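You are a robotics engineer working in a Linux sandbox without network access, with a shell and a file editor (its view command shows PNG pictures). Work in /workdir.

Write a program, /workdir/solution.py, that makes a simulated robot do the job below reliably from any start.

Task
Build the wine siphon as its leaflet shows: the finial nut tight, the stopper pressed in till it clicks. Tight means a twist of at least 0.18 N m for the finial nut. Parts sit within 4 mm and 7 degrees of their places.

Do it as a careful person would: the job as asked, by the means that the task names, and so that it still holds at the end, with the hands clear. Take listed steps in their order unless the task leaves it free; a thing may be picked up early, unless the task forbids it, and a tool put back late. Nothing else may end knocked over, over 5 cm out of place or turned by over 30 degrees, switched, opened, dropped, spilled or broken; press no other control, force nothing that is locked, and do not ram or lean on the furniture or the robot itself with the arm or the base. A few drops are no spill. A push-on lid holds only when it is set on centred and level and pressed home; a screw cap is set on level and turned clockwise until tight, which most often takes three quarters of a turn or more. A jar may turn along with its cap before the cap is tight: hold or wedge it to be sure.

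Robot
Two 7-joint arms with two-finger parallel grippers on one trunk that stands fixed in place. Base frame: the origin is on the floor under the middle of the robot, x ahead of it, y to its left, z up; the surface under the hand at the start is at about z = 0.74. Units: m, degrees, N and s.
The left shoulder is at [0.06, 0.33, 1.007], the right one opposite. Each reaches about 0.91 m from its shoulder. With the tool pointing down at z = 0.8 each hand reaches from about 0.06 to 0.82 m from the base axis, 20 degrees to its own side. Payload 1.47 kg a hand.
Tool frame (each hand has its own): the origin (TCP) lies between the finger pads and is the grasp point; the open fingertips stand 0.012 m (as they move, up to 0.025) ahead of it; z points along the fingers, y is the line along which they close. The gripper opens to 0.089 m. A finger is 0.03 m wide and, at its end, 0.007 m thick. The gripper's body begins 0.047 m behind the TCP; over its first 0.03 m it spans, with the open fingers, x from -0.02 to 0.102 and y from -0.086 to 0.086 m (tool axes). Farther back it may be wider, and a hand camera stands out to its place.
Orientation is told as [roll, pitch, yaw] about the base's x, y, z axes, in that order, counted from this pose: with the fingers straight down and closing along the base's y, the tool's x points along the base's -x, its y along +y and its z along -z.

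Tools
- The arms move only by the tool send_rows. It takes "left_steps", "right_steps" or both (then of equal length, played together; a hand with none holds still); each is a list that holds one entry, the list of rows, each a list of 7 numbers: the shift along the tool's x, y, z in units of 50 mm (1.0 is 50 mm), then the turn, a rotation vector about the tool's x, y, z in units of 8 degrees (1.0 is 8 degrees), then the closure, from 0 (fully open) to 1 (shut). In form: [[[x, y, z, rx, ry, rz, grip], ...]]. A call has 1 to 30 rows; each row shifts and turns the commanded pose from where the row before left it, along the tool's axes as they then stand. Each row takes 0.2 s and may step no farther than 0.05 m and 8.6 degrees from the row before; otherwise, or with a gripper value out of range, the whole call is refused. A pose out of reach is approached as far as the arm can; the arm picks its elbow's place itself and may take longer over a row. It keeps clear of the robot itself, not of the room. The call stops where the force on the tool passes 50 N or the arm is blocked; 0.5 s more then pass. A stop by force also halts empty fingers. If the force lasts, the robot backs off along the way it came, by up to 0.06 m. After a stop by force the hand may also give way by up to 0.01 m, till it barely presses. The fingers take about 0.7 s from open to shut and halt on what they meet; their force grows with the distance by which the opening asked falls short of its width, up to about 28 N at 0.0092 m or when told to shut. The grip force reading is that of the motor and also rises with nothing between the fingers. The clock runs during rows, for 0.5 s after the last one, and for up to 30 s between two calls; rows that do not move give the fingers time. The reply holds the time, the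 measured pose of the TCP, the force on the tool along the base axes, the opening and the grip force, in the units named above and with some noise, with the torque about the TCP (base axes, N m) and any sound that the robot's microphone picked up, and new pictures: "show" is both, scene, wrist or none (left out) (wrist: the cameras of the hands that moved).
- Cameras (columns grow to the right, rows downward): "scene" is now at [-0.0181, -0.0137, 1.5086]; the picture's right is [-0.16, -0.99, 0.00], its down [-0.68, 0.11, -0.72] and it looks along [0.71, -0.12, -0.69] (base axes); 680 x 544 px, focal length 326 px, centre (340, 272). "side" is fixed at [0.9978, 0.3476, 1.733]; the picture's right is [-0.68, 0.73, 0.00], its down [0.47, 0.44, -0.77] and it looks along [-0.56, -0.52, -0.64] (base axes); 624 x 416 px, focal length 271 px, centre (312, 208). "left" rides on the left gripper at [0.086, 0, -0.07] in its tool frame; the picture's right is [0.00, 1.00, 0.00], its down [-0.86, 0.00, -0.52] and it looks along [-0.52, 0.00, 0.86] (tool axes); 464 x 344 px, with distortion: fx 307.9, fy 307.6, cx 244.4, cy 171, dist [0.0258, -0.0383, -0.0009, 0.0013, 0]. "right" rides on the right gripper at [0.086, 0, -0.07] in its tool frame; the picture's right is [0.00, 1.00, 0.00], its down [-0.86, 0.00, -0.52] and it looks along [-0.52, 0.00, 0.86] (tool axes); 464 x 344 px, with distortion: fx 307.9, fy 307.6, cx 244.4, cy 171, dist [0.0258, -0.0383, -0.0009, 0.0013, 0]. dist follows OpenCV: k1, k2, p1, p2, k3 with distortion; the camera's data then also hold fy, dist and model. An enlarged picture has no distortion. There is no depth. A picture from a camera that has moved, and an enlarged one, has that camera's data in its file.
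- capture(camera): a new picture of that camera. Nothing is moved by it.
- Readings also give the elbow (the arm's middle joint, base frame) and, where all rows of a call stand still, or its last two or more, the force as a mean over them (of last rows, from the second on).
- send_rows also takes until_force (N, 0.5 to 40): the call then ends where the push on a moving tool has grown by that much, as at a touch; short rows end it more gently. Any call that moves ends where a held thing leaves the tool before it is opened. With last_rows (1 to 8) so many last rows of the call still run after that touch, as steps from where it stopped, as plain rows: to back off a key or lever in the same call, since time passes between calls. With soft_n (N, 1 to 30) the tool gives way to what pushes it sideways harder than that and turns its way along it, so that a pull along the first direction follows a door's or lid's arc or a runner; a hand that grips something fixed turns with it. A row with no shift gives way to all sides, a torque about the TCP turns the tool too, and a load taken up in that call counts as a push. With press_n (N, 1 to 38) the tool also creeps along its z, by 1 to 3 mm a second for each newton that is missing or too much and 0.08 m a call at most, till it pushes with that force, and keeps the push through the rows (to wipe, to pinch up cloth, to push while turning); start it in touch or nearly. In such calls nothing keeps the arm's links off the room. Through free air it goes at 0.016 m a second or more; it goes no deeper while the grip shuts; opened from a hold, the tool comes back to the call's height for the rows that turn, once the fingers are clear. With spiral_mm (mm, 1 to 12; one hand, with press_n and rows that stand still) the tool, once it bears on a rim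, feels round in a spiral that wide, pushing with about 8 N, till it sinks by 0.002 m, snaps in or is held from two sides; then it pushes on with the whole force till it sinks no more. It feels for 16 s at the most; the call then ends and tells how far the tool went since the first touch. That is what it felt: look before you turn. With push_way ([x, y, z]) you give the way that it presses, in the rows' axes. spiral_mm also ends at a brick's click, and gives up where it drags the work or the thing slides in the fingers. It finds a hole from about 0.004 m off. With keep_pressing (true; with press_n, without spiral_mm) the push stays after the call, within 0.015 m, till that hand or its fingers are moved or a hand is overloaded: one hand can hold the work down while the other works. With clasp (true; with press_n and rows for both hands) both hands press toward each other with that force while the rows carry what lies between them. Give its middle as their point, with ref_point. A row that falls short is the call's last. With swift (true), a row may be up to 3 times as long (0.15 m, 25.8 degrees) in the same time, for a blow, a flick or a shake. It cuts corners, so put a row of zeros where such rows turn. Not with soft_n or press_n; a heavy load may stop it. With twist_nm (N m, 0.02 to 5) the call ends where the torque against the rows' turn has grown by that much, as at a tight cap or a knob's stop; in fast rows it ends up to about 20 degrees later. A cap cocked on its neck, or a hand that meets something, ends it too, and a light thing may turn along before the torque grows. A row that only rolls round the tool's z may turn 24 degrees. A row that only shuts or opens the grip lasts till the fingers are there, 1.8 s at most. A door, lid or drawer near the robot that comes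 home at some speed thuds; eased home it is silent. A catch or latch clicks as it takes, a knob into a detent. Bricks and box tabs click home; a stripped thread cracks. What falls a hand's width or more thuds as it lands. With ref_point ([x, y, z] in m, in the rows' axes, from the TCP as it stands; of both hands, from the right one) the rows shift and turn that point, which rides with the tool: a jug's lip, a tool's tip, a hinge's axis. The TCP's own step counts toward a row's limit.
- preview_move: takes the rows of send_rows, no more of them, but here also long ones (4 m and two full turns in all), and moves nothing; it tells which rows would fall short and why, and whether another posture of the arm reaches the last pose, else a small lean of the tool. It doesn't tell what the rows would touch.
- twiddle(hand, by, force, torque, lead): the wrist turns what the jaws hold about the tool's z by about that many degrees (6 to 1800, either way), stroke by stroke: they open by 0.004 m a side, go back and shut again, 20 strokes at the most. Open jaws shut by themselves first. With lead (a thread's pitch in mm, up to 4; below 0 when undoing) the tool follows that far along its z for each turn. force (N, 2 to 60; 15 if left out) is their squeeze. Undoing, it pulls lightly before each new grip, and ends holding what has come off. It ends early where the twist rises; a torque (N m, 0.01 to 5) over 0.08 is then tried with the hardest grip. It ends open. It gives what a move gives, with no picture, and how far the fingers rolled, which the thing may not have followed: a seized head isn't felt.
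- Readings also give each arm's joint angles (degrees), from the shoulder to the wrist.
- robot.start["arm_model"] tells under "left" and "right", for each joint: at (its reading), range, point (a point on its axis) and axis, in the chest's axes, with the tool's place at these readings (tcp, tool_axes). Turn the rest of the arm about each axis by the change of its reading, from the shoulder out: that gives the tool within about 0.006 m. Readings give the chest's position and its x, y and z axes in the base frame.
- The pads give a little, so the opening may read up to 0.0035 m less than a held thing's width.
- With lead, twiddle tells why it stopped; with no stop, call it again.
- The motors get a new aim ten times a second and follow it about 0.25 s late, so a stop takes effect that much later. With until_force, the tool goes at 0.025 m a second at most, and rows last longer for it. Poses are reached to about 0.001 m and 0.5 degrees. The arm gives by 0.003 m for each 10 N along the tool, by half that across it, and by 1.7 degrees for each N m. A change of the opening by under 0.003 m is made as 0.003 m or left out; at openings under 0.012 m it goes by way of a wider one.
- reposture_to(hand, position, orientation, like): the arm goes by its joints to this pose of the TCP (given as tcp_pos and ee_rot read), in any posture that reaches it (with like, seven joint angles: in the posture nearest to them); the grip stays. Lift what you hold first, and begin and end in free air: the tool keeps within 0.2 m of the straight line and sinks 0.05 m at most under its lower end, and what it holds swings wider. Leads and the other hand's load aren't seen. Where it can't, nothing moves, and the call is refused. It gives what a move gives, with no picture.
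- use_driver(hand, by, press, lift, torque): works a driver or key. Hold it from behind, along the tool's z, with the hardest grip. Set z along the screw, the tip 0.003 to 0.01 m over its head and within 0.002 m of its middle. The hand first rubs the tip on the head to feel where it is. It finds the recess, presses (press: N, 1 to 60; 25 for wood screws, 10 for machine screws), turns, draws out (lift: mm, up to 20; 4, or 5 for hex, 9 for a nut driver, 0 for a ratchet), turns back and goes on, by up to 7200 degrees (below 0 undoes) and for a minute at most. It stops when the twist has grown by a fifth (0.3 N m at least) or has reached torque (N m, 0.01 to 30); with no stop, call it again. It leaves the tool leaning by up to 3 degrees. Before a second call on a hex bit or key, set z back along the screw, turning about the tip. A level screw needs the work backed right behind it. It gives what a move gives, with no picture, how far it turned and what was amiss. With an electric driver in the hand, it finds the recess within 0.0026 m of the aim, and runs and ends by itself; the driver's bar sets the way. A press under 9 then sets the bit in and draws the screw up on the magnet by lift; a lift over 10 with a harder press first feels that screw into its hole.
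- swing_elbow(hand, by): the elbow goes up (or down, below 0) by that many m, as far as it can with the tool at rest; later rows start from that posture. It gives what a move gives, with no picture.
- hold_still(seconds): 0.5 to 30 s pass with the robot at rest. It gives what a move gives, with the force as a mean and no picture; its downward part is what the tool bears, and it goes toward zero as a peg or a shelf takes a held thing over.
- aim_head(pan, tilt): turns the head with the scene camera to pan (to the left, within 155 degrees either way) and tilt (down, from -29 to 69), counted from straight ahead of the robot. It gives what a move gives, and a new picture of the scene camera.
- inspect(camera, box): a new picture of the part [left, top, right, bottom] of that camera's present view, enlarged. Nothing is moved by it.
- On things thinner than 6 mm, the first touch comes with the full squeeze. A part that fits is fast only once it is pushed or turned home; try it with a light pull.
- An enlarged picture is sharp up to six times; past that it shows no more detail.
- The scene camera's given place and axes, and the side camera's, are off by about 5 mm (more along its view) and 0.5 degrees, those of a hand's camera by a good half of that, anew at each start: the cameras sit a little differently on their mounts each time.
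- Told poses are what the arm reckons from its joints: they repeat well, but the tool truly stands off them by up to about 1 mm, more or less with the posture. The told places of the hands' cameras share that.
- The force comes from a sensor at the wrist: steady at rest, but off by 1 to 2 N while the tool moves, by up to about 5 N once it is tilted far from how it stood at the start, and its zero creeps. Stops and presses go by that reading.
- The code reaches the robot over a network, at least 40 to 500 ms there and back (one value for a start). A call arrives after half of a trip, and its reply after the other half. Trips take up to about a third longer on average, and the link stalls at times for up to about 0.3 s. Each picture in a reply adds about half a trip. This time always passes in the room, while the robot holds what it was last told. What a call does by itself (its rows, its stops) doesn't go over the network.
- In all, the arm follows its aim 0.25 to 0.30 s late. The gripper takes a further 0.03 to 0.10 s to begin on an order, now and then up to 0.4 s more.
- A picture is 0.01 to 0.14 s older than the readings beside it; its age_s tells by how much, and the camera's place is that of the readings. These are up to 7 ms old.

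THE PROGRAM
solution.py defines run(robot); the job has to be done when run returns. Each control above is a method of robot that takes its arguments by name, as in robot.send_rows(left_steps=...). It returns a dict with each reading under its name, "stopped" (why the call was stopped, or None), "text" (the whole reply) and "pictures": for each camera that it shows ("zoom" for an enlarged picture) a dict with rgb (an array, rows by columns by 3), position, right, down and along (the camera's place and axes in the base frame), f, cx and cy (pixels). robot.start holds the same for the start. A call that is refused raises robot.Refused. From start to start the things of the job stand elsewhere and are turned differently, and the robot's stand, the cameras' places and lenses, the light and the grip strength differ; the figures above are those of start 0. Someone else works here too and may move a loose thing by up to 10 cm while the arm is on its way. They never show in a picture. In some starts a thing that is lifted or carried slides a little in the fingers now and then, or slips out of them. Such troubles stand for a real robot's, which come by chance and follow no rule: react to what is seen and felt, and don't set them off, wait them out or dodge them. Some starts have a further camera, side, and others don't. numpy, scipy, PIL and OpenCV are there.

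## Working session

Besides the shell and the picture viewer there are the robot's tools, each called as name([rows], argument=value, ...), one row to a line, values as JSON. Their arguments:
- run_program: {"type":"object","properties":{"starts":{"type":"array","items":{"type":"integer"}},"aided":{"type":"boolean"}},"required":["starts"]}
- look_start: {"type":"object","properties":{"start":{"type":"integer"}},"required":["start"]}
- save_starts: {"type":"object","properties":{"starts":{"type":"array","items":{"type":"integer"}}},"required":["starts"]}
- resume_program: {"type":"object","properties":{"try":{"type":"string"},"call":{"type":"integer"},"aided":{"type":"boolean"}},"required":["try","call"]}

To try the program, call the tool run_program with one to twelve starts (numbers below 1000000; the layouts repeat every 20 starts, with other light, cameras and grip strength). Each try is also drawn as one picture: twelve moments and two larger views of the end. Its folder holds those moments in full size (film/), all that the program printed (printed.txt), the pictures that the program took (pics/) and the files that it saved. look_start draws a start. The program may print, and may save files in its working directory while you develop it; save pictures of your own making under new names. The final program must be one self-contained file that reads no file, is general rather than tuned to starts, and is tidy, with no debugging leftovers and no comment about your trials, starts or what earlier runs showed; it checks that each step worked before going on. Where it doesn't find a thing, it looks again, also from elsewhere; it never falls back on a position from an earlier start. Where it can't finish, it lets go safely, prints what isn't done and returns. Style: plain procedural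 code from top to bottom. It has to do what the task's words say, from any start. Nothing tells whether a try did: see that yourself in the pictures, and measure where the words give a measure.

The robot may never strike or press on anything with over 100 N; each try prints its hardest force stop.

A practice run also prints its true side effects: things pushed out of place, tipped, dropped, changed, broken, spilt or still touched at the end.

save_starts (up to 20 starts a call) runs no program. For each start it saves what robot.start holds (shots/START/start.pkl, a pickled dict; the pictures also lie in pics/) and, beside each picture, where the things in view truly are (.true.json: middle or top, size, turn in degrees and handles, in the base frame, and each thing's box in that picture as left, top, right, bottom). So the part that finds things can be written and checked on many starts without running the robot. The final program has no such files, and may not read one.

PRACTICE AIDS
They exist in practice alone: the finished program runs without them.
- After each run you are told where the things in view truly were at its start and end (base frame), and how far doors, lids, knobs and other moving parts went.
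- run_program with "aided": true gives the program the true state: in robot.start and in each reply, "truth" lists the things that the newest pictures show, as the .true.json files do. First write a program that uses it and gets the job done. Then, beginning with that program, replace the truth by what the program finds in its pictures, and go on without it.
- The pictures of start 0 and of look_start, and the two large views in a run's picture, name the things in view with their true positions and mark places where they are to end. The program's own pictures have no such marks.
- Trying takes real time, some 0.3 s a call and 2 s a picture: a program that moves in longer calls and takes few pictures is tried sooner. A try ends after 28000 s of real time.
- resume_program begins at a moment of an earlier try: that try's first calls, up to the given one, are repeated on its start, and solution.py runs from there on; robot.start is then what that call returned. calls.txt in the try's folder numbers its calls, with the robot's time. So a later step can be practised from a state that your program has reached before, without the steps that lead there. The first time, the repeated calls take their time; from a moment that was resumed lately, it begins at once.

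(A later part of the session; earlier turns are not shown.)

```bash
cd /workdir/dev/src; cat 00_head.py 10_shapes.py
```

```text
"""Builds the wine siphon, part by part in the order of its leaflet.

The hand cameras find each part by the outline of its shape. A part is looked at again just
before it is taken, measured in the fingers together with its seat, lowered by feel, and
looked at once more after it is let go.
"""
import itertools
import math
from collections import namedtuple

import cv2
import numpy as np
from numpy.lib.stride_tricks import sliding_window_view
from scipy import fft
from scipy.spatial.transform import Rotation


class Trouble(Exception):
    """A step has not worked."""


TABLE = 0.74
SIDE = {'left': 1, 'right': -1}
STATE = {}      # the robot, its newest reply, the map of the table and how the present step has gone
ARMS = {}       # for each hand: its commanded pose and closure, its camera's offset and what it holds
PLACES = {}     # for each thing that stands somewhere: its pose as last seen
RIDERS = {'foot': [], 'holder': []}     # the parts that are built, and those that wait in the holder
LOST = set()    # the things that are no longer where they were seen
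RANDOM = np.random.default_rng(1)


# ---------------------------------------------------------------- poses

def turn(x=0.0, y=0.0, z=0.0):
    """The rotation by a rotation vector given in degrees."""
    return Rotation.from_rotvec([x, y, z], degrees=True).as_matrix()


def pose(place=(0, 0, 0), axes=np.eye(3)):
    matrix = np.eye(4)
    matrix[:3, :3], matrix[:3, 3] = axes, place
    return matrix


def carry(where, points):
    return np.asarray(points) @ where[:3, :3].T + where[:3, 3]


def heading(vector):
    return math.degrees(math.atan2(vector[1], vector[0]))


def angle_between(a, b):
    return math.degrees(math.atan2(np.linalg.norm(np.cross(a, b)), np.dot(a, b)))


def wrap(angle, period=360):
    return (angle + period / 2) % period - period / 2


def tool_pose(stance):
    """A stance is x, y, z, yaw and pitch; with pitch above 0 the camera's side is the low one."""
    return pose(stance[:3], turn(z=stance[3]) @ turn(y=-stance[4]) @ np.diag([-1.0, 1.0, -1.0]))


def raised(stance, by):
    return np.asarray(stance) + [0, 0, by, 0, 0]


# ---------------------------------------------------------------- shapes (given in mm, kept in m)

def loft(rings):
    """A mesh through equally long rings: its edges (two ends, two face normals) and its triangles."""
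    here = np.array(rings, float) / 1000
    onward = np.roll(here, -1, axis=1)
    normals = np.cross(onward[1:] - here[:-1], here[1:] - onward[:-1])
    normals /= np.linalg.norm(normals, axis=2, keepdims=True) + 1e-18
    edges = [np.stack([here[:-1], here[1:], normals, np.roll(normals, 1, axis=1)], axis=2),
             np.stack([here[1:-1], onward[1:-1], normals[:-1], normals[1:]], axis=2)]
    if np.allclose(here[0], here[-1]):
        edges.append(np.stack([here[0], onward[0], normals[-1], normals[0]], axis=1))
    faces = [np.stack([here[:-1], onward[:-1], onward[1:]], axis=2),
             np.stack([here[:-1], onward[1:], here[1:]], axis=2)]
    return np.concatenate([e.reshape(-1, 4, 3) for e in edges]), np.concatenate(faces).reshape(-1, 3, 3)


def ring(outline, z):
    return np.column_stack([outline, np.full(len(outline), z)])


def rectangle(a, b):
    return np.array([[a, b], [-a, b], [-a, -b], [a, -b]], float)


def solid(outline, profile, at=(0, 0)):
    """The outline, scaled and raised by each pair of the profile."""
    return loft([ring(outline * scale + at, z) for scale, z in profile])


def slab(outline, bottom, top, at=(0, 0)):
    return solid(outline, [(0, bottom), (1, bottom), (1, top), (0, top)], at)


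def sleeve(outline, outer, inner, bottom, top, at=(0, 0)):
    return solid(outline, [(outer, bottom), (outer, top), (inner, top), (inner, bottom), (outer, bottom)], at)


def joined(*meshes):
    return np.concatenate([m[0] for m in meshes]), np.concatenate([m[1] for m in meshes])


def placed(mesh, where):
    edges = np.concatenate([carry(where, mesh[0][:, :2]), mesh[0][:, 2:] @ where[:3, :3].T], axis=1)
    return edges, carry(where, mesh[1])


SQUARE = rectangle(1, 1)
ROUND = 1.003 * np.array([[math.cos(a), math.sin(a)] for a in np.arange(32) * math.pi / 16])
BLADE = np.array([(50.9, 11.7), (40.8, 12.9), (37.9, 26.7), (26, 18.8), (16.2, 23.7)])
PLATE = [ring(rectangle(55 - inset, 95 - inset), z)
         for inset, z in ((2.7, 0), (0.3, 2.5), (0.3, 13.5), (0.6, 14.7), (1.5, 15.6), (2.7, 16))]
STUD = solid(ROUND, [(0, 124), (3, 124), (3, 133.5), (2, 135), (0, 135)])
SHAPES = {
    'foot': joined(loft([PLATE[0] * [0, 0, 1], *PLATE, PLATE[-1] * [0, 0, 1]]),
                   sleeve(ROUND, 33.6, 30.3, 16, 19, (0, 40)), sleeve(SQUARE, 12.8, 7.35, 16, 56, (0, -50))),
    'holder': joined(slab(rectangle(35, 117), 0, 5), slab(15 * SQUARE, 5, 40, (0, -92.3)),
                     slab(15.3 * SQUARE, 5, 14, (0, -44.3)), slab(18 * SQUARE, 5, 40, (0, 2.5)),
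                     slab(28 * SQUARE, 5, 55.6, (0, 82.3))),
    'dish': solid(ROUND, [(0, 0), (29, 0), (29, 14), (25.8, 14), (25.8, 4), (0, 4)]),
    'cup': solid(ROUND, [(0, 0), (19, 0), (23, 47.6), (20, 47.6), (16, 4), (0, 4)]),
    'post': joined(solid(SQUARE, [(0, 0), (5, 0), (7, 2), (7, 101), (5, 101), (5, 120.5), (3, 124), (0, 124)]), STUD),
    'arm': joined(sleeve(SQUARE, 11.9, 5.5, 0, 12), slab(rectangle(22.8, 6), 0, 12, (34.7, 0)),
                  sleeve(ROUND, 33, 26, 0, 12, (90, 0))),
    'leaf': joined(sleeve(SQUARE, 11.9, 5.7, 0, 12),
                   slab(np.array([(61.7, 0), *BLADE, (10.5, 0), *BLADE[::-1] * [1, -1]]) - [30, 0], 0, 2.8, (30, 0))),
    'nut': solid(ROUND, [(0, 0), (9, 0), (9, 11.2), (13.2, 14.1), (13.2, 25.3), (3, 35.2), (0, 35.2)]),
    'cork': solid(ROUND, [(24.5, 0), (24.5, 8), (30, 8), (30, 18), (21, 18), (21, 0), (24.5, 0)]),
    'flask': solid(ROUND, [(0, 0), (4.5, 0), (7, 12), (20, 35), (20, 49.5), (27.5, 50), (34, 60), (38.3, 70),
                           (39.8, 80), (38.3, 90), (35, 100), (27.5, 110), (19.5, 120), (15.5, 127), (15.5, 154),
                           (12.4, 154), (12.4, 127), (0, 127)]),
    'tube': solid(ROUND, [(0, 0), (6.5, 0), (10.4, 5), (10.4, 70), (16, 70), (16, 82), (8.35, 82), (8.35, 60),
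                          (0, 60)]),
    'stopper': solid(ROUND, [(0, 0), (6.5, 0), (7.9, 1.5), (7.9, 9), (13, 9), (13, 22.3), (12.6, 23.7),
                             (11.7, 24.6), (10.3, 25), (0, 25)]),
}
IN_HOLDER = {'post': pose([0, -0.0923, 0.005]), 'stopper': pose([0, -0.0443, 0.005]),
             'tube': pose([0, 0.0025, 0.005]), 'flask': pose([0, 0.0823, 0.0057])}
RESTS = {'dish': [0], 'cup': [0, 85], 'post': [0, 90], 'arm': [0], 'leaf': [0], 'nut': [0, 90, 70], 'cork': [0],
         'flask': [0, 63], 'tube': [0, 86], 'stopper': [0, 90, 180]}      # the tilts at which a part comes to rest
TOPPLING = ('post', 'flask', 'tube')
PERIODS = {'foot': 360, 'holder': 360, 'arm': 360, 'leaf': 360, 'post': 90}
TINTS = {'dish': (0.08, -0.09, 0.2), 'nut': (0.07, -0.23, 0.1), 'leaf': (-0.15, -0.11, 0.1),
         'cup': (-0.03, 0, 0.08), 'cork': (-0.01, -0.03, 0.08)}
# Weights for the logarithms of red, green and blue, whose sum is about 1 higher on a part than on wood.
COLOURS = {'dish': (4, 0, -2), 'cup': (-3, 4, 3), 'post': (-5, 0, 3), 'arm': (-5, 0, 3), 'leaf': (-5, 6, -1),
           'nut': (1, 3, -4), 'cork': (1, 4, -2), 'flask': (-3, 3, -1), 'tube': (-3, 0, 3), 'stopper': (2, -3, 1)}


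# ---------------------------------------------------------------- how the parts are taken and where they go

Seat = namedtuple('Seat', 'parent mouth depth slack push')
Grip = namedtuple('Grip', 'point lowest width opening')
Plan = namedtuple('Plan', 'cost hand grip spot grasp release')


def seat_in(parent, mouth, depth, slack, push):
    """Where a part enters, how deep it goes and how far short of that it may seem (mm), and the push it may get (N)."""
    return Seat(parent, np.array(mouth) / 1000, depth / 1000, slack / 1000, push)


def grip_at(x, z, lowest, width, opening):
    """Where the pads take a part, how low on it they may come, its width there and the opening around it (mm)."""
    return Grip(np.array([x, 0, z]) / 1000, lowest / 1000, width / 1000, opening / 1000)


# In the leaflet's order. The arm's weight leans the post a little.
SEATS = {'dish': seat_in('foot', (0, 40, 19), 3, 1.4, 3),
         'cup': seat_in('foot', (0, 40, 30), 10, 2.8, 3),
         'post': seat_in('foot', (0, -50, 56), 40, 3.5, 10),
         'arm': seat_in('foot', (0, -49.7, 151), 34, 5, 10),
         'leaf': seat_in('foot', (0, -48.7, 151), 22, 5.6, 8),
         'nut': seat_in('foot', (0, -48.6, 151), 3.5, 2.8, 3),
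         'cork': seat_in('arm', (90, 0, 12), 8, 2.5, 3),
         'flask': seat_in('cork', (0, 0, 18), 50, 3.5, 6),
         'tube': seat_in('flask', (0, 0, 154), 70, 3.5, 6),
         'stopper': seat_in('tube', (0, 0, 82), 7.3, 4, 6)}
SEAT_YAWS = {'arm': 90, 'leaf': -90}
DROOPS = {'arm': pose([0, 0, 0.001], turn(y=4.2)), 'leaf': pose([0, 0, 0.004], turn(y=13))}    # until the nut is tight
MAY_LEAN = {'dish': 2.4, 'arm': 9, 'leaf': 20}
MAY_STRAY = {'cup': 0.0028}
PLAY = {'cork': 0.0012, 'flask': 0.0015, 'tube': 0.0035, 'stopper': 0.0035}
THREAD = 0.0062

# The first grip is the usual one. The others free a part that has fallen into a tight place.
GRIPS = {'dish': [grip_at(0, 9.5, 5, 58, opening) for opening in (76, 67)],
         'cup': [grip_at(0, 42, 28, 45, opening) for opening in (66, 55)],
         'post': [grip_at(0, 92, 60, 14, 34), *(grip_at(0, z, z - 20, 14, 26) for z in (92, 70, 48, 26))],
         'arm': [grip_at(35, 7, 2, 12, 32), grip_at(35, 7, 2, 12, 22), grip_at(90, 7, 2, 66, 78)],
         'leaf': [grip_at(0, 8.5, 4.5, 24, opening) for opening in (44, 33)],
         'nut': [grip_at(0, 19.7, 2.5, 27, opening) for opening in (46, 35)],
         'cork': [grip_at(0, 14, 10, 60, opening) for opening in (78, 69)],
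         'flask': [grip_at(0, 144, 132, 31, opening) for opening in (52, 41)],
         'tube': [grip_at(0, 77, 71.5, 32, 48), *(grip_at(0, z, z - 10, 21, 32) for z in (48, 25))],
         'stopper': [grip_at(0, 18, 11.5, 26, opening) for opening in (40, 34)]}

WIDEST = 0.0888
POSTURE = [25, -45, -25, 134, -16, 86, -130]
LOOKOUTS = [[(0.33, 0.33, 0.28), (0.33, 0.1, 0.28), (0.5, 0.1, 0.32), (0.5, 0.33, 0.32)],
            [(0.42, 0.48, 0.32), (0.42, 0.21, 0.32), (0.58, 0.21, 0.34), (0.56, 0.46, 0.34)]]
SEEN = 0.35     # the share of a thing's edges that has to show for it to count as seen


def finger_reach(gap):
    """How far the fingertips stand ahead of the TCP at this opening."""
    return float(np.interp(gap, [0, 0.013, 0.026, 0.044, 0.062, 0.076, WIDEST],
                           [0.0245, 0.0255, 0.0255, 0.024, 0.0211, 0.0176, 0.0127]))


def finger_mesh(gap, whole=True):
    """Both fingers in the tool's frame: pad, plate and rib, and if whole the knuckle too."""
    tip, inside = finger_reach(gap) * 1000, gap * 500
    layers = [(15.3, 1.4, 41, 2.1, 0, 2.4), (15.9, 0, 41, 2.7, 2.4, 6.9), (7.5, 10.5, 53, 1, 6.9, 14)]
    pieces = []
    for half, front, back, bevel, near, far in layers + whole * [(13, 38, 66, 1, 2, 30)]:
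        outline = np.array([(half, tip - back), (half, tip - front - bevel), (half - bevel, tip - front),
                            (bevel - half, tip - front), (-half, tip - front - bevel), (-half, tip - back)])
        middle = outline.mean(axis=0)
        pieces += [slab(outline - middle, inside + near, inside + far, middle),
                   slab(outline - middle, -inside - far, -inside - near, middle)]
    return placed(joined(*pieces), pose(axes=turn(x=90)))
```

```bash
cd /workdir/dev/src; cat 20_vision.py
```

```text
# ---------------------------------------------------------------- measuring in pictures

def softened(rgb):
    return cv2.GaussianBlur(np.sqrt(rgb.astype(np.float32) + 8) * 16, (0, 0), 0.9)


def edge_field(image):
    """For each pixel the doubled direction across an edge, at length 1 on a clear one."""
    gx, gy = (cv2.Sobel(image, cv2.CV_32F, *order, scale=1 / 8) for order in ((1, 0), (0, 1)))
    field = np.dstack([(gx * gx - gy * gy).sum(axis=2), 2 * (gx * gy).sum(axis=2)])
    return field / (cv2.dilate(np.linalg.norm(field, axis=2), np.ones((5, 5))) + 12)[..., None]


def view_of(picture, hand, tool, gap):
    camera = pose(picture['position'], np.column_stack([picture['right'], picture['down'], picture['along']]))
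    image = softened(picture['rgb'])
    return dict(camera=camera @ ARMS[hand]['mount'], f=picture['f'], image=image, field=edge_field(image),
                centre=np.array([picture['cx'], picture['cy']]) - 0.5, rgb=picture['rgb'], hand=hand, tool=tool,
                fingers=carry(tool, finger_mesh(gap)[1]))


def project(view, points):
    inside = (np.asarray(points) - view['camera'][:3, 3]) @ view['camera'][:3, :3]
    return inside[..., :2] / np.maximum(inside[..., 2:], 1e-3) * view['f'] + view['centre']


def in_frame(view, pixels):
    return np.all((pixels > 4) & (pixels < np.array(view['rgb'].shape[1::-1]) - 5), axis=-1)


def read_off(image, pixels):
    return cv2.remap(image, pixels.astype(np.float32), None, cv2.INTER_LINEAR)


def hidden(points, faces, eye):
    a, b, c = (faces[:, k] - eye for k in range(3))
    normals = np.cross(b - a, c - a)
    depths = (normals * a).sum(axis=1)
    front = depths < -1e-14
    a, b, c, rays = a[front], b[front], c[front], points - eye
    inside = (rays @ np.cross(a, b).T <= 0) & (rays @ np.cross(b, c).T <= 0) & (rays @ np.cross(c, a).T <= 0)
    return (inside & (depths[front] > rays @ normals[front].T * 0.995)).any(axis=1)


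def outline_points(mesh, eye, spacing, others, creases=True):
    """Points on the edges of a mesh that show from eye, and the edges' directions, with the mesh on their right."""
    edges, faces = mesh
    towards = eye - (edges[:, 0] + edges[:, 1]) / 2
    first, second = ((towards * edges[:, k]).sum(axis=1) > 0 for k in (2, 3))
    sharp = creases & ((edges[:, 2] * edges[:, 3]).sum(axis=1) < 0.8)
    edges = np.where(first[:, None, None], edges[:, :2], edges[:, 1::-1])[(first != second) | (sharp & first & second)]
    lengths = np.linalg.norm(edges[:, 1] - edges[:, 0], axis=1)
    ends = np.cumsum(lengths)
    spacing = max(spacing, ends[-1] / 600)
    wanted = np.arange(spacing / 2, ends[-1], spacing)
    which = np.searchsorted(ends, wanted)
    directions = (edges[which, 1] - edges[which, 0]) / lengths[which, None]
    points = edges[which, 1] - directions * (ends[which] - wanted)[:, None]
    shown = ~hidden(points, np.concatenate([faces, *others]), eye)
    return points[shown], directions[shown]


def expected_edges(view, mesh, frame, others, creases):
    """Where a mesh's edges fall in a view, their normals, and how they shift as the frame moves or grows."""
    eye = view['camera'][:3, 3]
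    spacing = 3 * np.linalg.norm(frame[:3, 3] - eye) / view['f']
    points, directions = outline_points(mesh, eye, spacing, [*others, view['fingers']], creases)
    kept = in_frame(view, project(view, points))
    points, directions = points[kept], directions[kept]
    pixels = project(view, points)
    normals = (project(view, points + 1e-4 * directions) - pixels) @ [[0, 1], [-1, 0]]
    normals /= np.linalg.norm(normals, axis=1, keepdims=True) + 1e-12
    motions = [axis / 1000 for axis in frame[:3, :3].T]
    motions += [np.cross(axis, points - frame[:3, 3]) * math.radians(1) for axis in frame[:3, :3].T]
    motions += [(points - frame[:3, 3]) / 100]
    shifts = np.stack([(project(view, points + 0.01 * m) - pixels) * 100 for m in motions])
    return pixels, normals, shifts


def doubled(normals):
    return np.stack([normals[:, 0] ** 2 - normals[:, 1] ** 2, 2 * normals[:, 0] * normals[:, 1]], axis=1)


def best_offset(sights, spread):
    """A coarse search within the spread for the offset that lays most edges on edges."""
    parents = np.zeros((1, 6))
    for blur, scale, count in ((2.5, 1, 1200), (1.3, 0.22, 800), (1.0, 0.07, 300)):
        trials = parents[RANDOM.integers(len(parents), size=count)] + RANDOM.normal(size=(count, 6)) * scale
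        trials[:len(parents)] = parents
        score, used = 0, 0
        for view, (pixels, normals, shifts) in sights:
            some = slice(None, None, 1 + len(pixels) // 120)
            moved = pixels[some] + np.tensordot(trials * spread, shifts[:6, some], 1)
            field = cv2.GaussianBlur(view['field'], (0, 0), blur) * (0.6 + 0.6 * blur)
            score = score + (read_off(field, moved) * doubled(normals[some])).sum(axis=(1, 2))
            used += len(pixels[some])
        score = score / used - 0.004 * (trials ** 2 * (spread > 0)).sum(axis=1)
        parents = trials[np.argsort(-score)[:12]]
    return parents[0] * spread


def edge_misses(view, pixels, normals, reach):
    """How far along each normal the nearest clear edge lies, how strong it is, and how much it brightens."""
    steps = np.arange(-reach - 2, reach + 2.1, 0.5)
    line = pixels[:, None] + steps[:, None] * normals[:, None]
    aside = (normals @ [[0, 1], [-1, 0]])[:, None]
    profile = sum(read_off(view['image'], line + k * aside) for k in (-1.5, 0, 1.5)) / 3
    slope = np.linalg.norm(profile[:, 4:] - profile[:, :-4], axis=2) / 2
    before, here, after = slope[:, :-2], slope[:, 1:-1], slope[:, 2:]
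    merit = np.sqrt(here) * np.exp(-(steps[3:-3] / reach) ** 2) * ((here >= before) & (here > after))
    at = np.arange(len(pixels)), merit.argmax(axis=1)
    between = 0.25 * (before[at] - after[at]) / np.minimum(before[at] - 2 * here[at] + after[at], -1e-6)
    behind, ahead = (profile[at[0], at[1] + k].sum(axis=1) for k in (0, 6))
    return (steps[3:-3][at[1]] + np.clip(between, -0.5, 0.5), here[at] * (merit[at] > 0),
            (ahead - behind) / (ahead + behind + 1))


def fit(views, mesh, guess, spread, others=(), frame=None, creases=True, size=0.015):
    """The pose near guess at which the mesh's edges lie on those in the views, and the share that do.

    spread is how far it may be off: three shifts (mm) and three turns (degrees) in the frame's axes.
    The mesh's size may be off by the share size, and bright areas may bleed into dark ones.
    """
    spread = np.array([*spread, size * 100], float)
    frame = pose(guess[:3, 3]) if frame is None else frame
    offset, where, share = np.zeros(7), guess, 0.0
    for reach in (None, 3.5, 2.5, 2):
        middle = pose(carry(frame, offset[:3] / 1000), frame[:3, :3])
        there = placed(mesh, where)
        there[0][:, :2] += (there[0][:, :2] - middle[:3, 3]) * offset[6] / 100
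        there[1][:] += (there[1] - middle[:3, 3]) * offset[6] / 100
        sights = [(view, expected_edges(view, there, middle, others, creases)) for view in views]
        sights = [sight for sight in sights if len(sight[1][0]) >= 12]
        if not sights:
            return guess, 0.0
        if reach is None:
            offset[:6] = best_offset(sights, spread[:6])
        else:
            rows, misses, weights, clear = [], [], [], []
            for view, (pixels, normals, shifts) in sights:
                off, strength, rise = edge_misses(view, pixels, normals, reach)
                rows.append(np.column_stack([(shifts * normals).sum(axis=2).T * spread, 0.5 * rise]))
                misses.append(off + 0.7 * rise)
                weights.append(strength ** 2 / (strength ** 2 + 16) * min(1, 60 / len(off)))
                agrees = read_off(view['field'], (pixels + off[:, None] * normals)[None])[0] * doubled(normals)
                clear.append(np.clip(agrees.sum(axis=1) * 2, 0, 1))
            rows, misses, weights = np.vstack(rows), np.concatenate(misses), np.concatenate(weights)
            step, pull = np.zeros(8), np.r_[offset / np.maximum(spread, 1e-9), 0]
            for _ in range(6):
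                trust = 2 * weights / (1 + ((misses - rows @ step) / (0.3 * reach)) ** 2)
                step = np.linalg.solve(rows.T * trust @ rows + np.eye(8), rows.T @ (trust * misses) - pull)
            share = float(np.mean(np.concatenate(clear) * np.exp(-((misses - rows @ step) / 1.6) ** 2)))
            offset = offset + step[:7] * spread
        where = frame @ pose(offset[:3] / 1000, turn(*offset[3:6])) @ np.linalg.inv(frame) @ guess
    return where, share


def shift_camera(hand, views, by):
    ARMS[hand]['mount'] = ARMS[hand]['mount'] @ by
    for view in views:
        view['camera'] = view['camera'] @ by


def calibrate(hand, views):
    """Corrects the told place of a hand's camera by where its open fingers show in the views."""
    seen = [dict(view, camera=np.linalg.inv(view['tool']) @ view['camera'], fingers=np.zeros((0, 3, 3)))
            for view in views]
    camera = seen[0]['camera']
    fits = [fit(seen, finger_mesh(WIDEST, False), pose(camera[:3, 2] * depth), (2.5, 2.5, 4, 0.15, 0.15, 0.15),
                frame=camera, creases=False, size=0) for depth in (-0.006, 0, 0.006)]
    found, share = max(fits, key=lambda result: result[1])
    if share > 0.45:
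        shift_camera(hand, views, np.linalg.inv(camera) @ np.linalg.inv(found) @ camera)
    note('mount', hand, round(share, 2), (ARMS[hand]['mount'][:3, 3] * 1000).round(1))
```

```bash
cd /workdir/dev/src; cat 25_find.py
```

```text
# ---------------------------------------------------------------- finding things on the table

CELL = 0.002
GRID = (432, 720)
CORNER = np.array([0.1, -0.8])
CELLS = np.stack(np.meshgrid(*map(np.arange, GRID), indexing='ij'), axis=2) * CELL + CORNER
SHADE = np.array([0.042, -0.056])   # how the wood's tint changes in a shadow


def disc(radius):
    return cv2.getStructuringElement(cv2.MORPH_ELLIPSE, (2 * radius + 1, 2 * radius + 1))


def grown(mask, radius):
    return cv2.dilate(mask.astype(np.uint8), disc(radius)) > 0


def painted(shape, triangles):
    mask = np.zeros(shape, np.uint8)
    for triangle in np.clip(triangles, -3000, 3000).round().astype(np.int32):
        cv2.fillConvexPoly(mask, triangle, 1)
    return mask


def footprint(mesh):
    """The cells under a mesh, its holes included."""
    mask = painted(GRID, ((mesh[1][..., :2] - CORNER) / CELL)[..., ::-1])
    outlines, _ = cv2.findContours(mask, cv2.RETR_EXTERNAL, cv2.CHAIN_APPROX_SIMPLE)
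    return cv2.drawContours(mask, outlines, -1, 1, -1) > 0


def from_above(view, level, left_out=()):
    """The view laid flat on a level over the table, and the cells that it shows past what is left out."""
    eye, height = view['camera'][:3, 3], TABLE + level
    lens = np.array([[view['f'], 0, view['centre'][0]], [0, view['f'], view['centre'][1]], [0, 0, 1]])
    warp = lens @ view['camera'][:3, :3].T @ np.column_stack([[0, CELL, 0], [CELL, 0, 0], [*CORNER, height] - eye])
    covered = painted(view['rgb'].shape[:2], project(view, np.concatenate([view['fingers'], *left_out])))
    clear = cv2.erode(255 - 255 * covered, disc(5), borderValue=0)
    smooth = cv2.GaussianBlur(view['image'], (0, 0), max(0.3, 0.4 * CELL * view['f'] / (eye[2] - height) - 0.5))
    image, shown = (cv2.warpPerspective(layer, warp, GRID[::-1], flags=cv2.INTER_LINEAR | cv2.WARP_INVERSE_MAP)
                    for layer in (smooth, clear))
    near = np.hypot(*(CELLS - eye[:2]).T).T < 1.7 * (eye[2] - height)
    return np.maximum(image, 1), (shown > 250) & near


def edge_map(views, level):
    total, count = np.zeros((*GRID, 2), np.float32), np.full(GRID, 0.5, np.float32)
    for view in views:
        image, shown = from_above(view, level)
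        total += edge_field(image) * shown[..., None]
        count += shown
    return cv2.GaussianBlur(total / count[..., None], (0, 0), 0.7)


def tint(image):
    return np.log(image[..., ::2] / image[..., 1:2])


def wood_tint(views):
    """The tint of the table's top, as it shows around the foot."""
    plate = footprint(placed(SHAPES['foot'], PLACES['foot']))
    around = grown(plate, 25) & ~grown(plate, 10)
    flat = [from_above(view, 0) for view in views]
    return np.median(np.concatenate([tint(image[shown & around]) for image, shown in flat]), axis=0)


def bare_wood(views):
    """The cells where some view shows the table's top: smooth, wide and of its tint, in light or in shade."""
    bare = np.zeros(GRID, bool)
    for view in views:
        image, shown = from_above(view, 0)
        slope = sum((cv2.Sobel(image, cv2.CV_32F, *order, scale=1 / 8) ** 2).sum(axis=2) for order in ((1, 0), (0, 1)))
        calm, tints, wood = shown & (slope < 90) & STATE['top'], tint(cv2.blur(image, (3, 3))), STATE['wood']
        for _ in range(3):
            alike = calm & (np.linalg.norm(tints - wood, axis=2) < 0.05)
            wood = np.median(tints[alike], axis=0) if alike.any() else wood
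        shade = np.clip((tints - wood) @ SHADE / (SHADE @ SHADE), 0, 1)[..., None]
        alike = calm & (np.linalg.norm(tints - wood - shade * SHADE, axis=2) < 0.05)
        alike = cv2.morphologyEx(alike.astype(np.uint8), cv2.MORPH_OPEN, disc(1))
        _, labels, stats, _ = cv2.connectedComponentsWithStats(alike, connectivity=4)
        bare |= (labels > 0) & (stats[labels, cv2.CC_STAT_AREA] > 500)
    return bare


def table_top(views):
    """The cells of the table's top: from the things on it as far to the front and the left as bare wood goes on."""
    things = sum(map(footprint, scenery())) > 0
    rows, columns = np.nonzero(things)
    bare, across = bare_wood(views) | grown(things, 6), slice(columns.min(), columns.max())
    straight = edge_map(views, 0)[:, across, 0].mean(axis=1) < -0.3
    front = np.flatnonzero(np.r_[True, (straight | (bare[:, across].mean(axis=1) < 0.6))[1:rows.min() + 2]])[-1]
    left = columns.max() + np.argmax(np.r_[bare[front:rows.max(), columns.max():].mean(axis=0) < 0.4, True])
    top = np.zeros(GRID, bool)
    top[front:, :left] = True
    return top


def proposals(views, mesh, period, region, bare=None):
    """Likely poses of a mesh that stands on the table: its outline shows, with bare wood around it."""
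    points, directions = outline_points(mesh, np.array([0.001, 0.002, 5]), CELL / 2, [])
    flat = abs(directions[:, 2]) < 0.5
    level = np.median(points[flat, 2])
    kept = flat & (abs(points[:, 2] - level) < 0.0055)
    layers = [(edge_map(views, level).view(np.complex64)[..., 0], points[kept] @ [1, 1j, 0],
               (directions[kept] @ [1, 1j, 0]) ** 2 / kept.sum(), 2)]
    if bare is not None:
        under = footprint(placed(mesh, pose([0.5, 0, 0])))
        around = grown(under, 12) & ~grown(under, 6)
        weights = 0.2 * around / around.sum() - 0.2 * under / under.sum()
        layers.append((bare.astype(np.float32), CELLS[weights != 0] @ [1, 1j] - 0.5, weights[weights != 0], 0))
    spectra = [fft.fft2(layer[0]) for layer in layers]
    best, best_yaw = np.full(GRID, -1, np.float32), np.zeros(GRID)
    for yaw in np.arange(0, math.radians(period or 1), 0.006 / abs(points[:, :2]).max()):
        product = 0
        for spectrum, (_, places, weights, spin) in zip(spectra, layers):
            template = np.zeros(GRID, np.complex64)
            at = np.round(places * np.exp(1j * yaw) / -CELL)
            np.add.at(template, (at.real.astype(int), at.imag.astype(int)), weights * np.exp(1j * spin * yaw))
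            product = product + spectrum * fft.fft2(template)
        score = fft.ifft2(product).real
        best_yaw[score > best] = math.degrees(yaw)
        best = np.maximum(best, score)
    best[~region] = -1
    found = []
    for _ in range(3):
        cell = np.unravel_index(best.argmax(), GRID)
        found.append((pose([*CELLS[cell], TABLE], turn(z=best_yaw[cell])), best[cell]))
        cv2.circle(best, (int(cell[1]), int(cell[0])), 10, -1, -1)
    return found


def best_views(views, mesh, count=4):
    """The views that show most of the mesh from nearest."""
    points = mesh[0][:, 0]
    merits = []
    for view in views:
        eye = view['camera'][:3, 3]
        shown = (in_frame(view, project(view, points)) & ~hidden(points, view['fingers'], eye)).mean()
        merits.append((shown > 0.4) * shown ** 2 / np.linalg.norm(points.mean(axis=0) - eye))
    return [views[k] for k in np.argsort(merits)[::-1][:count] if merits[k] > 0]


def colour_miss(views, name, mesh):
    """How far the colour inside the mesh's outline lies outside of what the part shows."""
    if name not in TINTS:
        return 0
    misses = []
    for view in views:
        inside, fingers = (painted(view['rgb'].shape[:2], project(view, faces)) for faces in (mesh[1], view['fingers']))
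        if (inside > fingers).any():
            shade = np.median(tint(view['image'][inside > fingers]), axis=0) - STATE['wood']
            misses.append(np.linalg.norm(shade - TINTS[name][:2]) - TINTS[name][2])
    return max(0, min(misses, default=0))


def scenery(*without):
    return [placed(SHAPES[name], where) for name, where in PLACES.items() if name not in without]


def with_riders(name):
    """The shape of a thing together with the parts that it carries."""
    return joined(SHAPES[name], *(placed(SHAPES[part], np.linalg.inv(PLACES[name]) @ PLACES[part])
                                  for part in RIDERS.get(name, ())))


def record(name, where):
    for part in RIDERS.get(name, ()):
        PLACES[part] = where @ np.linalg.inv(PLACES[name]) @ PLACES[part]
    PLACES[name] = where


def unlist(name):
    for riders in RIDERS.values():
        riders[:] = [part for part in riders if part != name]


def find(name, views, bare, region=True, least=0.3):
    """Searches the views for a thing on the table, in each way that it can rest, and records its place."""
    others = scenery(name, *RIDERS.get(name, ()))
    region = np.broadcast_to(region, GRID) & ~grown(sum(map(footprint, others), np.zeros(GRID)), 2)
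    results = []
    for rest in [pose(), *[resting(name, turn(y=90))] * (name == 'nut')]:
        shape = placed(with_riders(name), rest)
        period = PERIODS.get(name, 0) if abs(rest[2, 2]) > 0.9 else 360
        for guess, score in proposals(views, shape, period, region, bare):
            for flip in range(0, max(period, 1), 180):
                start = guess @ pose(axes=turn(z=flip))
                near = best_views(views, placed(shape, start))
                spread = (3, 3, 0, 0, 0, (period > 0) * 0.3 / abs(shape[1][..., :2]).max())
                where, share = fit(near, shape, start, spread, [mesh[1] for mesh in others])
                share -= 2 * colour_miss(near, name, placed(shape, where))
                results.append((share + score, share, where @ rest))
    _, share, where = max(results, key=lambda result: result[0])
    note('find', name, [np.round(r[:2], 2).tolist() for r in sorted(results, key=lambda r: -r[0])[:3]], where[:3, 3].round(4))
    if share > least:
        record(name, where)
        unlist(name)
    return share > least


def calibrate_depth(hand, views):
    """Slides a hand's camera along its axis until the things that it shows stand on the table."""
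    views, slides = [view for view in views if view['hand'] == hand], []
    for name in ('foot', 'holder', 'cork', 'arm', 'leaf', 'dish'):
        others = [mesh[1] for mesh in scenery(name)]
        for view in best_views(views, placed(SHAPES[name], PLACES[name])):
            where, share = fit([view], SHAPES[name], PLACES[name], (4, 4, 5, 0.3, 0.3, 1), others, size=0)
            slides += [(TABLE - where[2, 3]) / view['camera'][2, 2]] * (share > 0.5) * (2 if name == 'foot' else 1)
    shift_camera(hand, views, pose([0, 0, np.median([0, *slides])]))
    note('depth', hand, (np.sort(slides) * 1000).round(1))


# ---------------------------------------------------------------- finding a part that has fallen

VOXEL = 0.004
TILE = 64       # the width in voxels of the patch that is searched at a time
TILES = list(itertools.product((0.4, 0.62, 0.8), np.arange(-0.66, 0.7, 0.22)))


def middle_of(name):
    return (SHAPES[name][1].min(axis=(0, 1)) + SHAPES[name][1].max(axis=(0, 1))) / 2


def centre_of(name, where):
    return carry(where, middle_of(name))


def resting(name, axes):
    """The pose of a part that is turned so, with its middle over the origin and its lowest point at height 0."""
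    return pose([*(axes @ -middle_of(name))[:2], -(SHAPES[name][1] @ axes[2]).min()], axes)


def attitudes(name):
    """Ways in which a part may lie, so close together that its outline changes little from one to the next."""
    step = min(15, math.degrees(0.022 / np.ptp(SHAPES[name][1], axis=(0, 1)).max()))
    if name in DROOPS:
        slants = [turn(), *(turn(z=way) @ turn(y=14) @ turn(z=-way) for way in range(0, 360, 60))]
        return [turn(z=yaw) @ slant for yaw in np.arange(0, 360, step) for slant in slants]
    tilts = [*RESTS[name], *np.arange(step, min(max(RESTS[name]) + 31, 170), step)]
    return [turn(z=yaw) @ turn(y=tilt) for tilt in tilts
            for yaw in np.arange(0, 360, step / max(math.sin(math.radians(tilt)), 0.01))]


def tilt_of(where):
    return angle_between(where[:3, 2], [0, 0, 1])


def novel(view, name):
    """The view without the edges of known things, and with the way towards more of a part's colour on each edge."""
    signal = np.log(view['image']) @ np.float32(COLOURS[name])
    contrast = np.dstack([cv2.Sobel(signal, cv2.CV_32F, *order, scale=1 / 8) for order in ((1, 0), (0, 1))])
    contrast /= (cv2.dilate(np.linalg.norm(contrast, axis=2), np.ones((5, 5))) + 0.08)[..., None]
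    unknown = 1 - grown(painted(signal.shape, project(view, view['fingers'])), 2).astype(np.uint8)
    for mesh in scenery(name):
        for pixel in project(view, outline_points(mesh, view['camera'][:3, 3], 0.002, [])[0]).clip(-9, 9999):
            cv2.circle(unknown, pixel.round().astype(int).tolist(), 2, 0, -1)
    return dict(view, field=view['field'] * unknown[..., None], contrast=contrast * unknown[..., None])


def silhouette(view, mesh, spacing, others=()):
    """Points on the silhouette of a mesh, and weights that read off the contrast and the edge field there."""
    points, directions = outline_points(mesh, view['camera'][:3, 3], spacing, others, creases=False)
    inward = (project(view, points + 1e-4 * directions) - project(view, points)) @ [1j, -1]
    weights = np.column_stack([inward, 0.5 * inward ** 2 / (abs(inward) + 1e-9)]).conj() / (abs(inward).sum() + 1e-9)
    return points, weights.astype(np.complex64)


def evidence(view, blur):
    return cv2.GaussianBlur(np.dstack([view['contrast'], view['field']]), (0, 0), blur) * max(blur, 1)


def fallen_proposals(name, views, place):
    """Likely poses of a part around a place, on the table or on what stands there, with their scores."""
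    reach = math.ceil(np.linalg.norm(SHAPES[name][1] - middle_of(name), axis=2).max() / VOXEL) + 1
    steps = (np.arange(TILE + 2 * reach) - TILE // 2 - reach) * VOXEL
    ground = np.stack(np.meshgrid(steps, steps, indexing='ij'), axis=2) + place
    spots = ground[reach:-reach, reach:-reach]
    support = cv2.dilate(known_heights(name), disc(reach))[cells_under(spots.reshape(-1, 2))].reshape(TILE, TILE)
    levels = np.arange(0, support.max() + 0.005, 2 * VOXEL)
    prior = -0.03 * (levels > 0)[:, None, None] - (levels[:, None, None] > support + 0.005)
    volumes = []
    for view in views:
        fields = evidence(view, 2.5) / len(views)
        volume = np.stack([read_off(fields, project(view, np.dstack([ground, np.full(ground.shape[:2], height)])))
                           for height in TABLE + VOXEL * np.arange(2 * len(levels) + 2 * reach)])
        volume = np.moveaxis(volume.view(np.complex64), 3, 0).copy()
        volumes.append(sliding_window_view(volume, (2, 2 * len(levels), TILE, TILE))[0, ..., ::2, :, :])
    found = []
    for axes in attitudes(name):
        where, score = pose([*place, TABLE]) @ resting(name, axes), prior
        mesh = placed(SHAPES[name], where)
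        for view, volume in zip(views, volumes):
            points, weights = silhouette(view, mesh, reach * VOXEL / 6)
            x, y, z = (np.round((points - [*place, TABLE]) / VOXEL).astype(int) + [reach, reach, 0]).T
            score = score + np.tensordot(weights, volume[z, x, y], 2).real
        level, *cell = np.unravel_index(score.argmax(), score.shape)
        found.append((score.max(), pose([*(spots[tuple(cell)] - place), levels[level]]) @ where))
    return found


def fit_fallen(name, views, where, spreads):
    """Measures a part near a pose. Gives how well it shows there, and its pose."""
    near, others = best_views(views, placed(SHAPES[name], where)), [mesh[1] for mesh in scenery(name)]
    for spread in spreads:
        where, merit = fit(near, SHAPES[name], where, spread, others, pose(centre_of(name, where)), size=0.007)
    for view in near:
        points, weights = silhouette(view, placed(SHAPES[name], where), 0.002, others)
        if len(points):
            fields = read_off(evidence(view, 0.5), project(view, points)[None]).view(np.complex64)
            merit += (fields * weights).real.sum() / len(near)
    return merit, where


def find_fallen(name, views, places, guesses, least):
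    """Searches the views for a part at the guessed poses and, however it lies, near the places. Records its pose."""
    views, heights, proposed = [novel(view, name) for view in views], cv2.erode(known_heights(name), disc(1)), []
    for place in places:
        near = best_views(views, placed(SHAPES[name], pose([*place, TABLE])), 3)
        proposed += fallen_proposals(name, near, place) if near else []
    proposed = [where for _, where in sorted(proposed, key=lambda proposal: -proposal[0])
                if STATE['top'][cells_under(centre_of(name, where)[None])]]
    stable = [where for where in proposed if round(tilt_of(where)) in RESTS[name]]
    results = [(merit + 0.25, where) for guess in guesses
               for merit, where in [fit_fallen(name, views, guess, [(1.5, 1.5, 0.5, 1, 1, 3)])]]
    for starts, bonus, spreads in ((stable[:8], 0.15, [(3, 3, 1.5, 0.3, 0.3, 6), (1, 1, 1, 0.3, 0.3, 2)]),
                                   (proposed[:16], 0, [(3, 3, 4, 6, 6, 6), (1, 1, 2, 3, 3, 3)])):
        for merit, where in (fit_fallen(name, views, start, spreads) for start in starts):
            under, _ = outline_points(placed(SHAPES[name], where), where[:3, 3] - [0.001, 0.002, 5], 0.002, [])
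            buried = np.clip(TABLE + heights[cells_under(under)] - under[:, 2] - 0.002, 0, 0.008).mean()
            over = carry(where, SHAPES[name][1])[..., 2].min() - TABLE
            results.append((merit + bonus - 300 * buried, pose([0, 0, -over * (over < 0.002)]) @ where))
    merit, where = max(results, key=lambda result: result[0], default=(0, None))
    note('fallen', name, [(round(float(r[0]), 2), centre_of(name, r[1]).round(3).tolist(), round(tilt_of(r[1]))) for r in sorted(results, key=lambda r: -r[0])[:2]], [round(float(r[0]), 2) for r in results[:len(guesses)]])
    if merit > least:
        PLACES[name] = where
        unlist(name)
    return merit > least


# ---------------------------------------------------------------- what stands in the way

def chart(views):
    """Adds views to the map of the table: where it is free, and how high the things are that are no parts.

    Deep things are taken to rise like standing leaflets.
    """
    known = np.concatenate([mesh[1] for mesh in scenery()])
    layers = [bare_wood(views), sum(map(footprint, scenery())) > 0]
    layers += [np.any([from_above(view, 0, left_out)[1] for view in views], axis=0) for left_out in ((), [known])]
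    bare, under, shown, past = STATE['seen'] = STATE.get('seen', False) | np.array(layers)
    foreign = (~grown(bare, 1) & (past | ~shown) & ~grown(under, 4) & STATE['top']).astype(np.uint8)
    foreign = cv2.morphologyEx(foreign, cv2.MORPH_OPEN, disc(4))
    foreign = cv2.morphologyEx(foreign, cv2.MORPH_CLOSE, np.ones((1, 41)))
    wide = cv2.morphologyEx(foreign, cv2.MORPH_OPEN, np.ones((1, 91)))
    foreign |= np.maximum.accumulate(wide, axis=0)
    depth = np.zeros(GRID, np.float32)
    for row in range(1, GRID[0]):
        depth[row] = (depth[row - 1] + CELL) * foreign[row]
    STATE['foreign'] = np.clip(2.7 * depth, 0.055, 0.28) * foreign
    STATE['free'] = grown(bare | under, 5) & (foreign == 0) & STATE['top']


def known_heights(*without):
    heights = np.zeros(GRID, np.float32)
    faces = np.concatenate([mesh[1] for mesh in scenery(*without)])
    faces = faces[np.cross(faces[:, 1] - faces[:, 0], faces[:, 2] - faces[:, 0])[:, 2] > 0]
    for face in faces[np.argsort(faces[..., 2].max(axis=1))]:
        corners = ((face[:, :2] - CORNER) / CELL)[:, ::-1].round().astype(np.int32)
        cv2.fillConvexPoly(heights, corners, face[:, 2].max() - TABLE)
    return heights


def height_map(*without):
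    """How high things stand over the table: with a narrow, a middling and a wide margin around them."""
    heights = np.maximum(known_heights(*without), STATE['foreign'])
    return [cv2.dilate(heights, disc(radius)) for radius in (1, 4, 10)]


def cells_under(points):
    return tuple(np.clip(((points[:, :2] - CORNER) / CELL).round().astype(int), 0, np.array(GRID) - 1).T)


def clearance(heights, points):
    return float((points[:, 2] - TABLE - heights[cells_under(points)]).min())


def box_points(spacing, *limits):
    """Points on the faces of a box, and of its mirror image across the gap. Given in mm, kept in m."""
    axes = [np.linspace(low, high, math.ceil((high - low) / spacing) + 1) for low, high in limits]
    points = np.stack(np.meshgrid(*axes), axis=3).reshape(-1, 3)
    points = points[((points == points.min(axis=0)) | (points == points.max(axis=0))).any(axis=1)]
    return np.vstack([points, points * [1, -1, 1]]) / 1000


def hand_points(gap):
    """The fingers and the rest of the hand, as points in the tool's frame."""
    tip, inside = finger_reach(gap) * 1000, gap * 500
    fingers = [box_points(5, (-15.5, 15.5), (inside, inside + 7), (tip - 40, tip)),
               box_points(5, (-8, 8), (inside + 7, inside + 14), (-40, tip - 10))]
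    body = [box_points(9, (-13, 13), (inside, inside + 42), (-65, tip - 48)),
            box_points(12, (-24, 34), (0, 54), (-110, -47)), box_points(12, (34, 110), (0, 20), (-100, -56)),
            box_points(14, (-58, 40), (0, 45), (-160, -84)), box_points(18, (-50, 50), (0, 50), (-290, -160))]
    return np.vstack(fingers), np.vstack(body)
```

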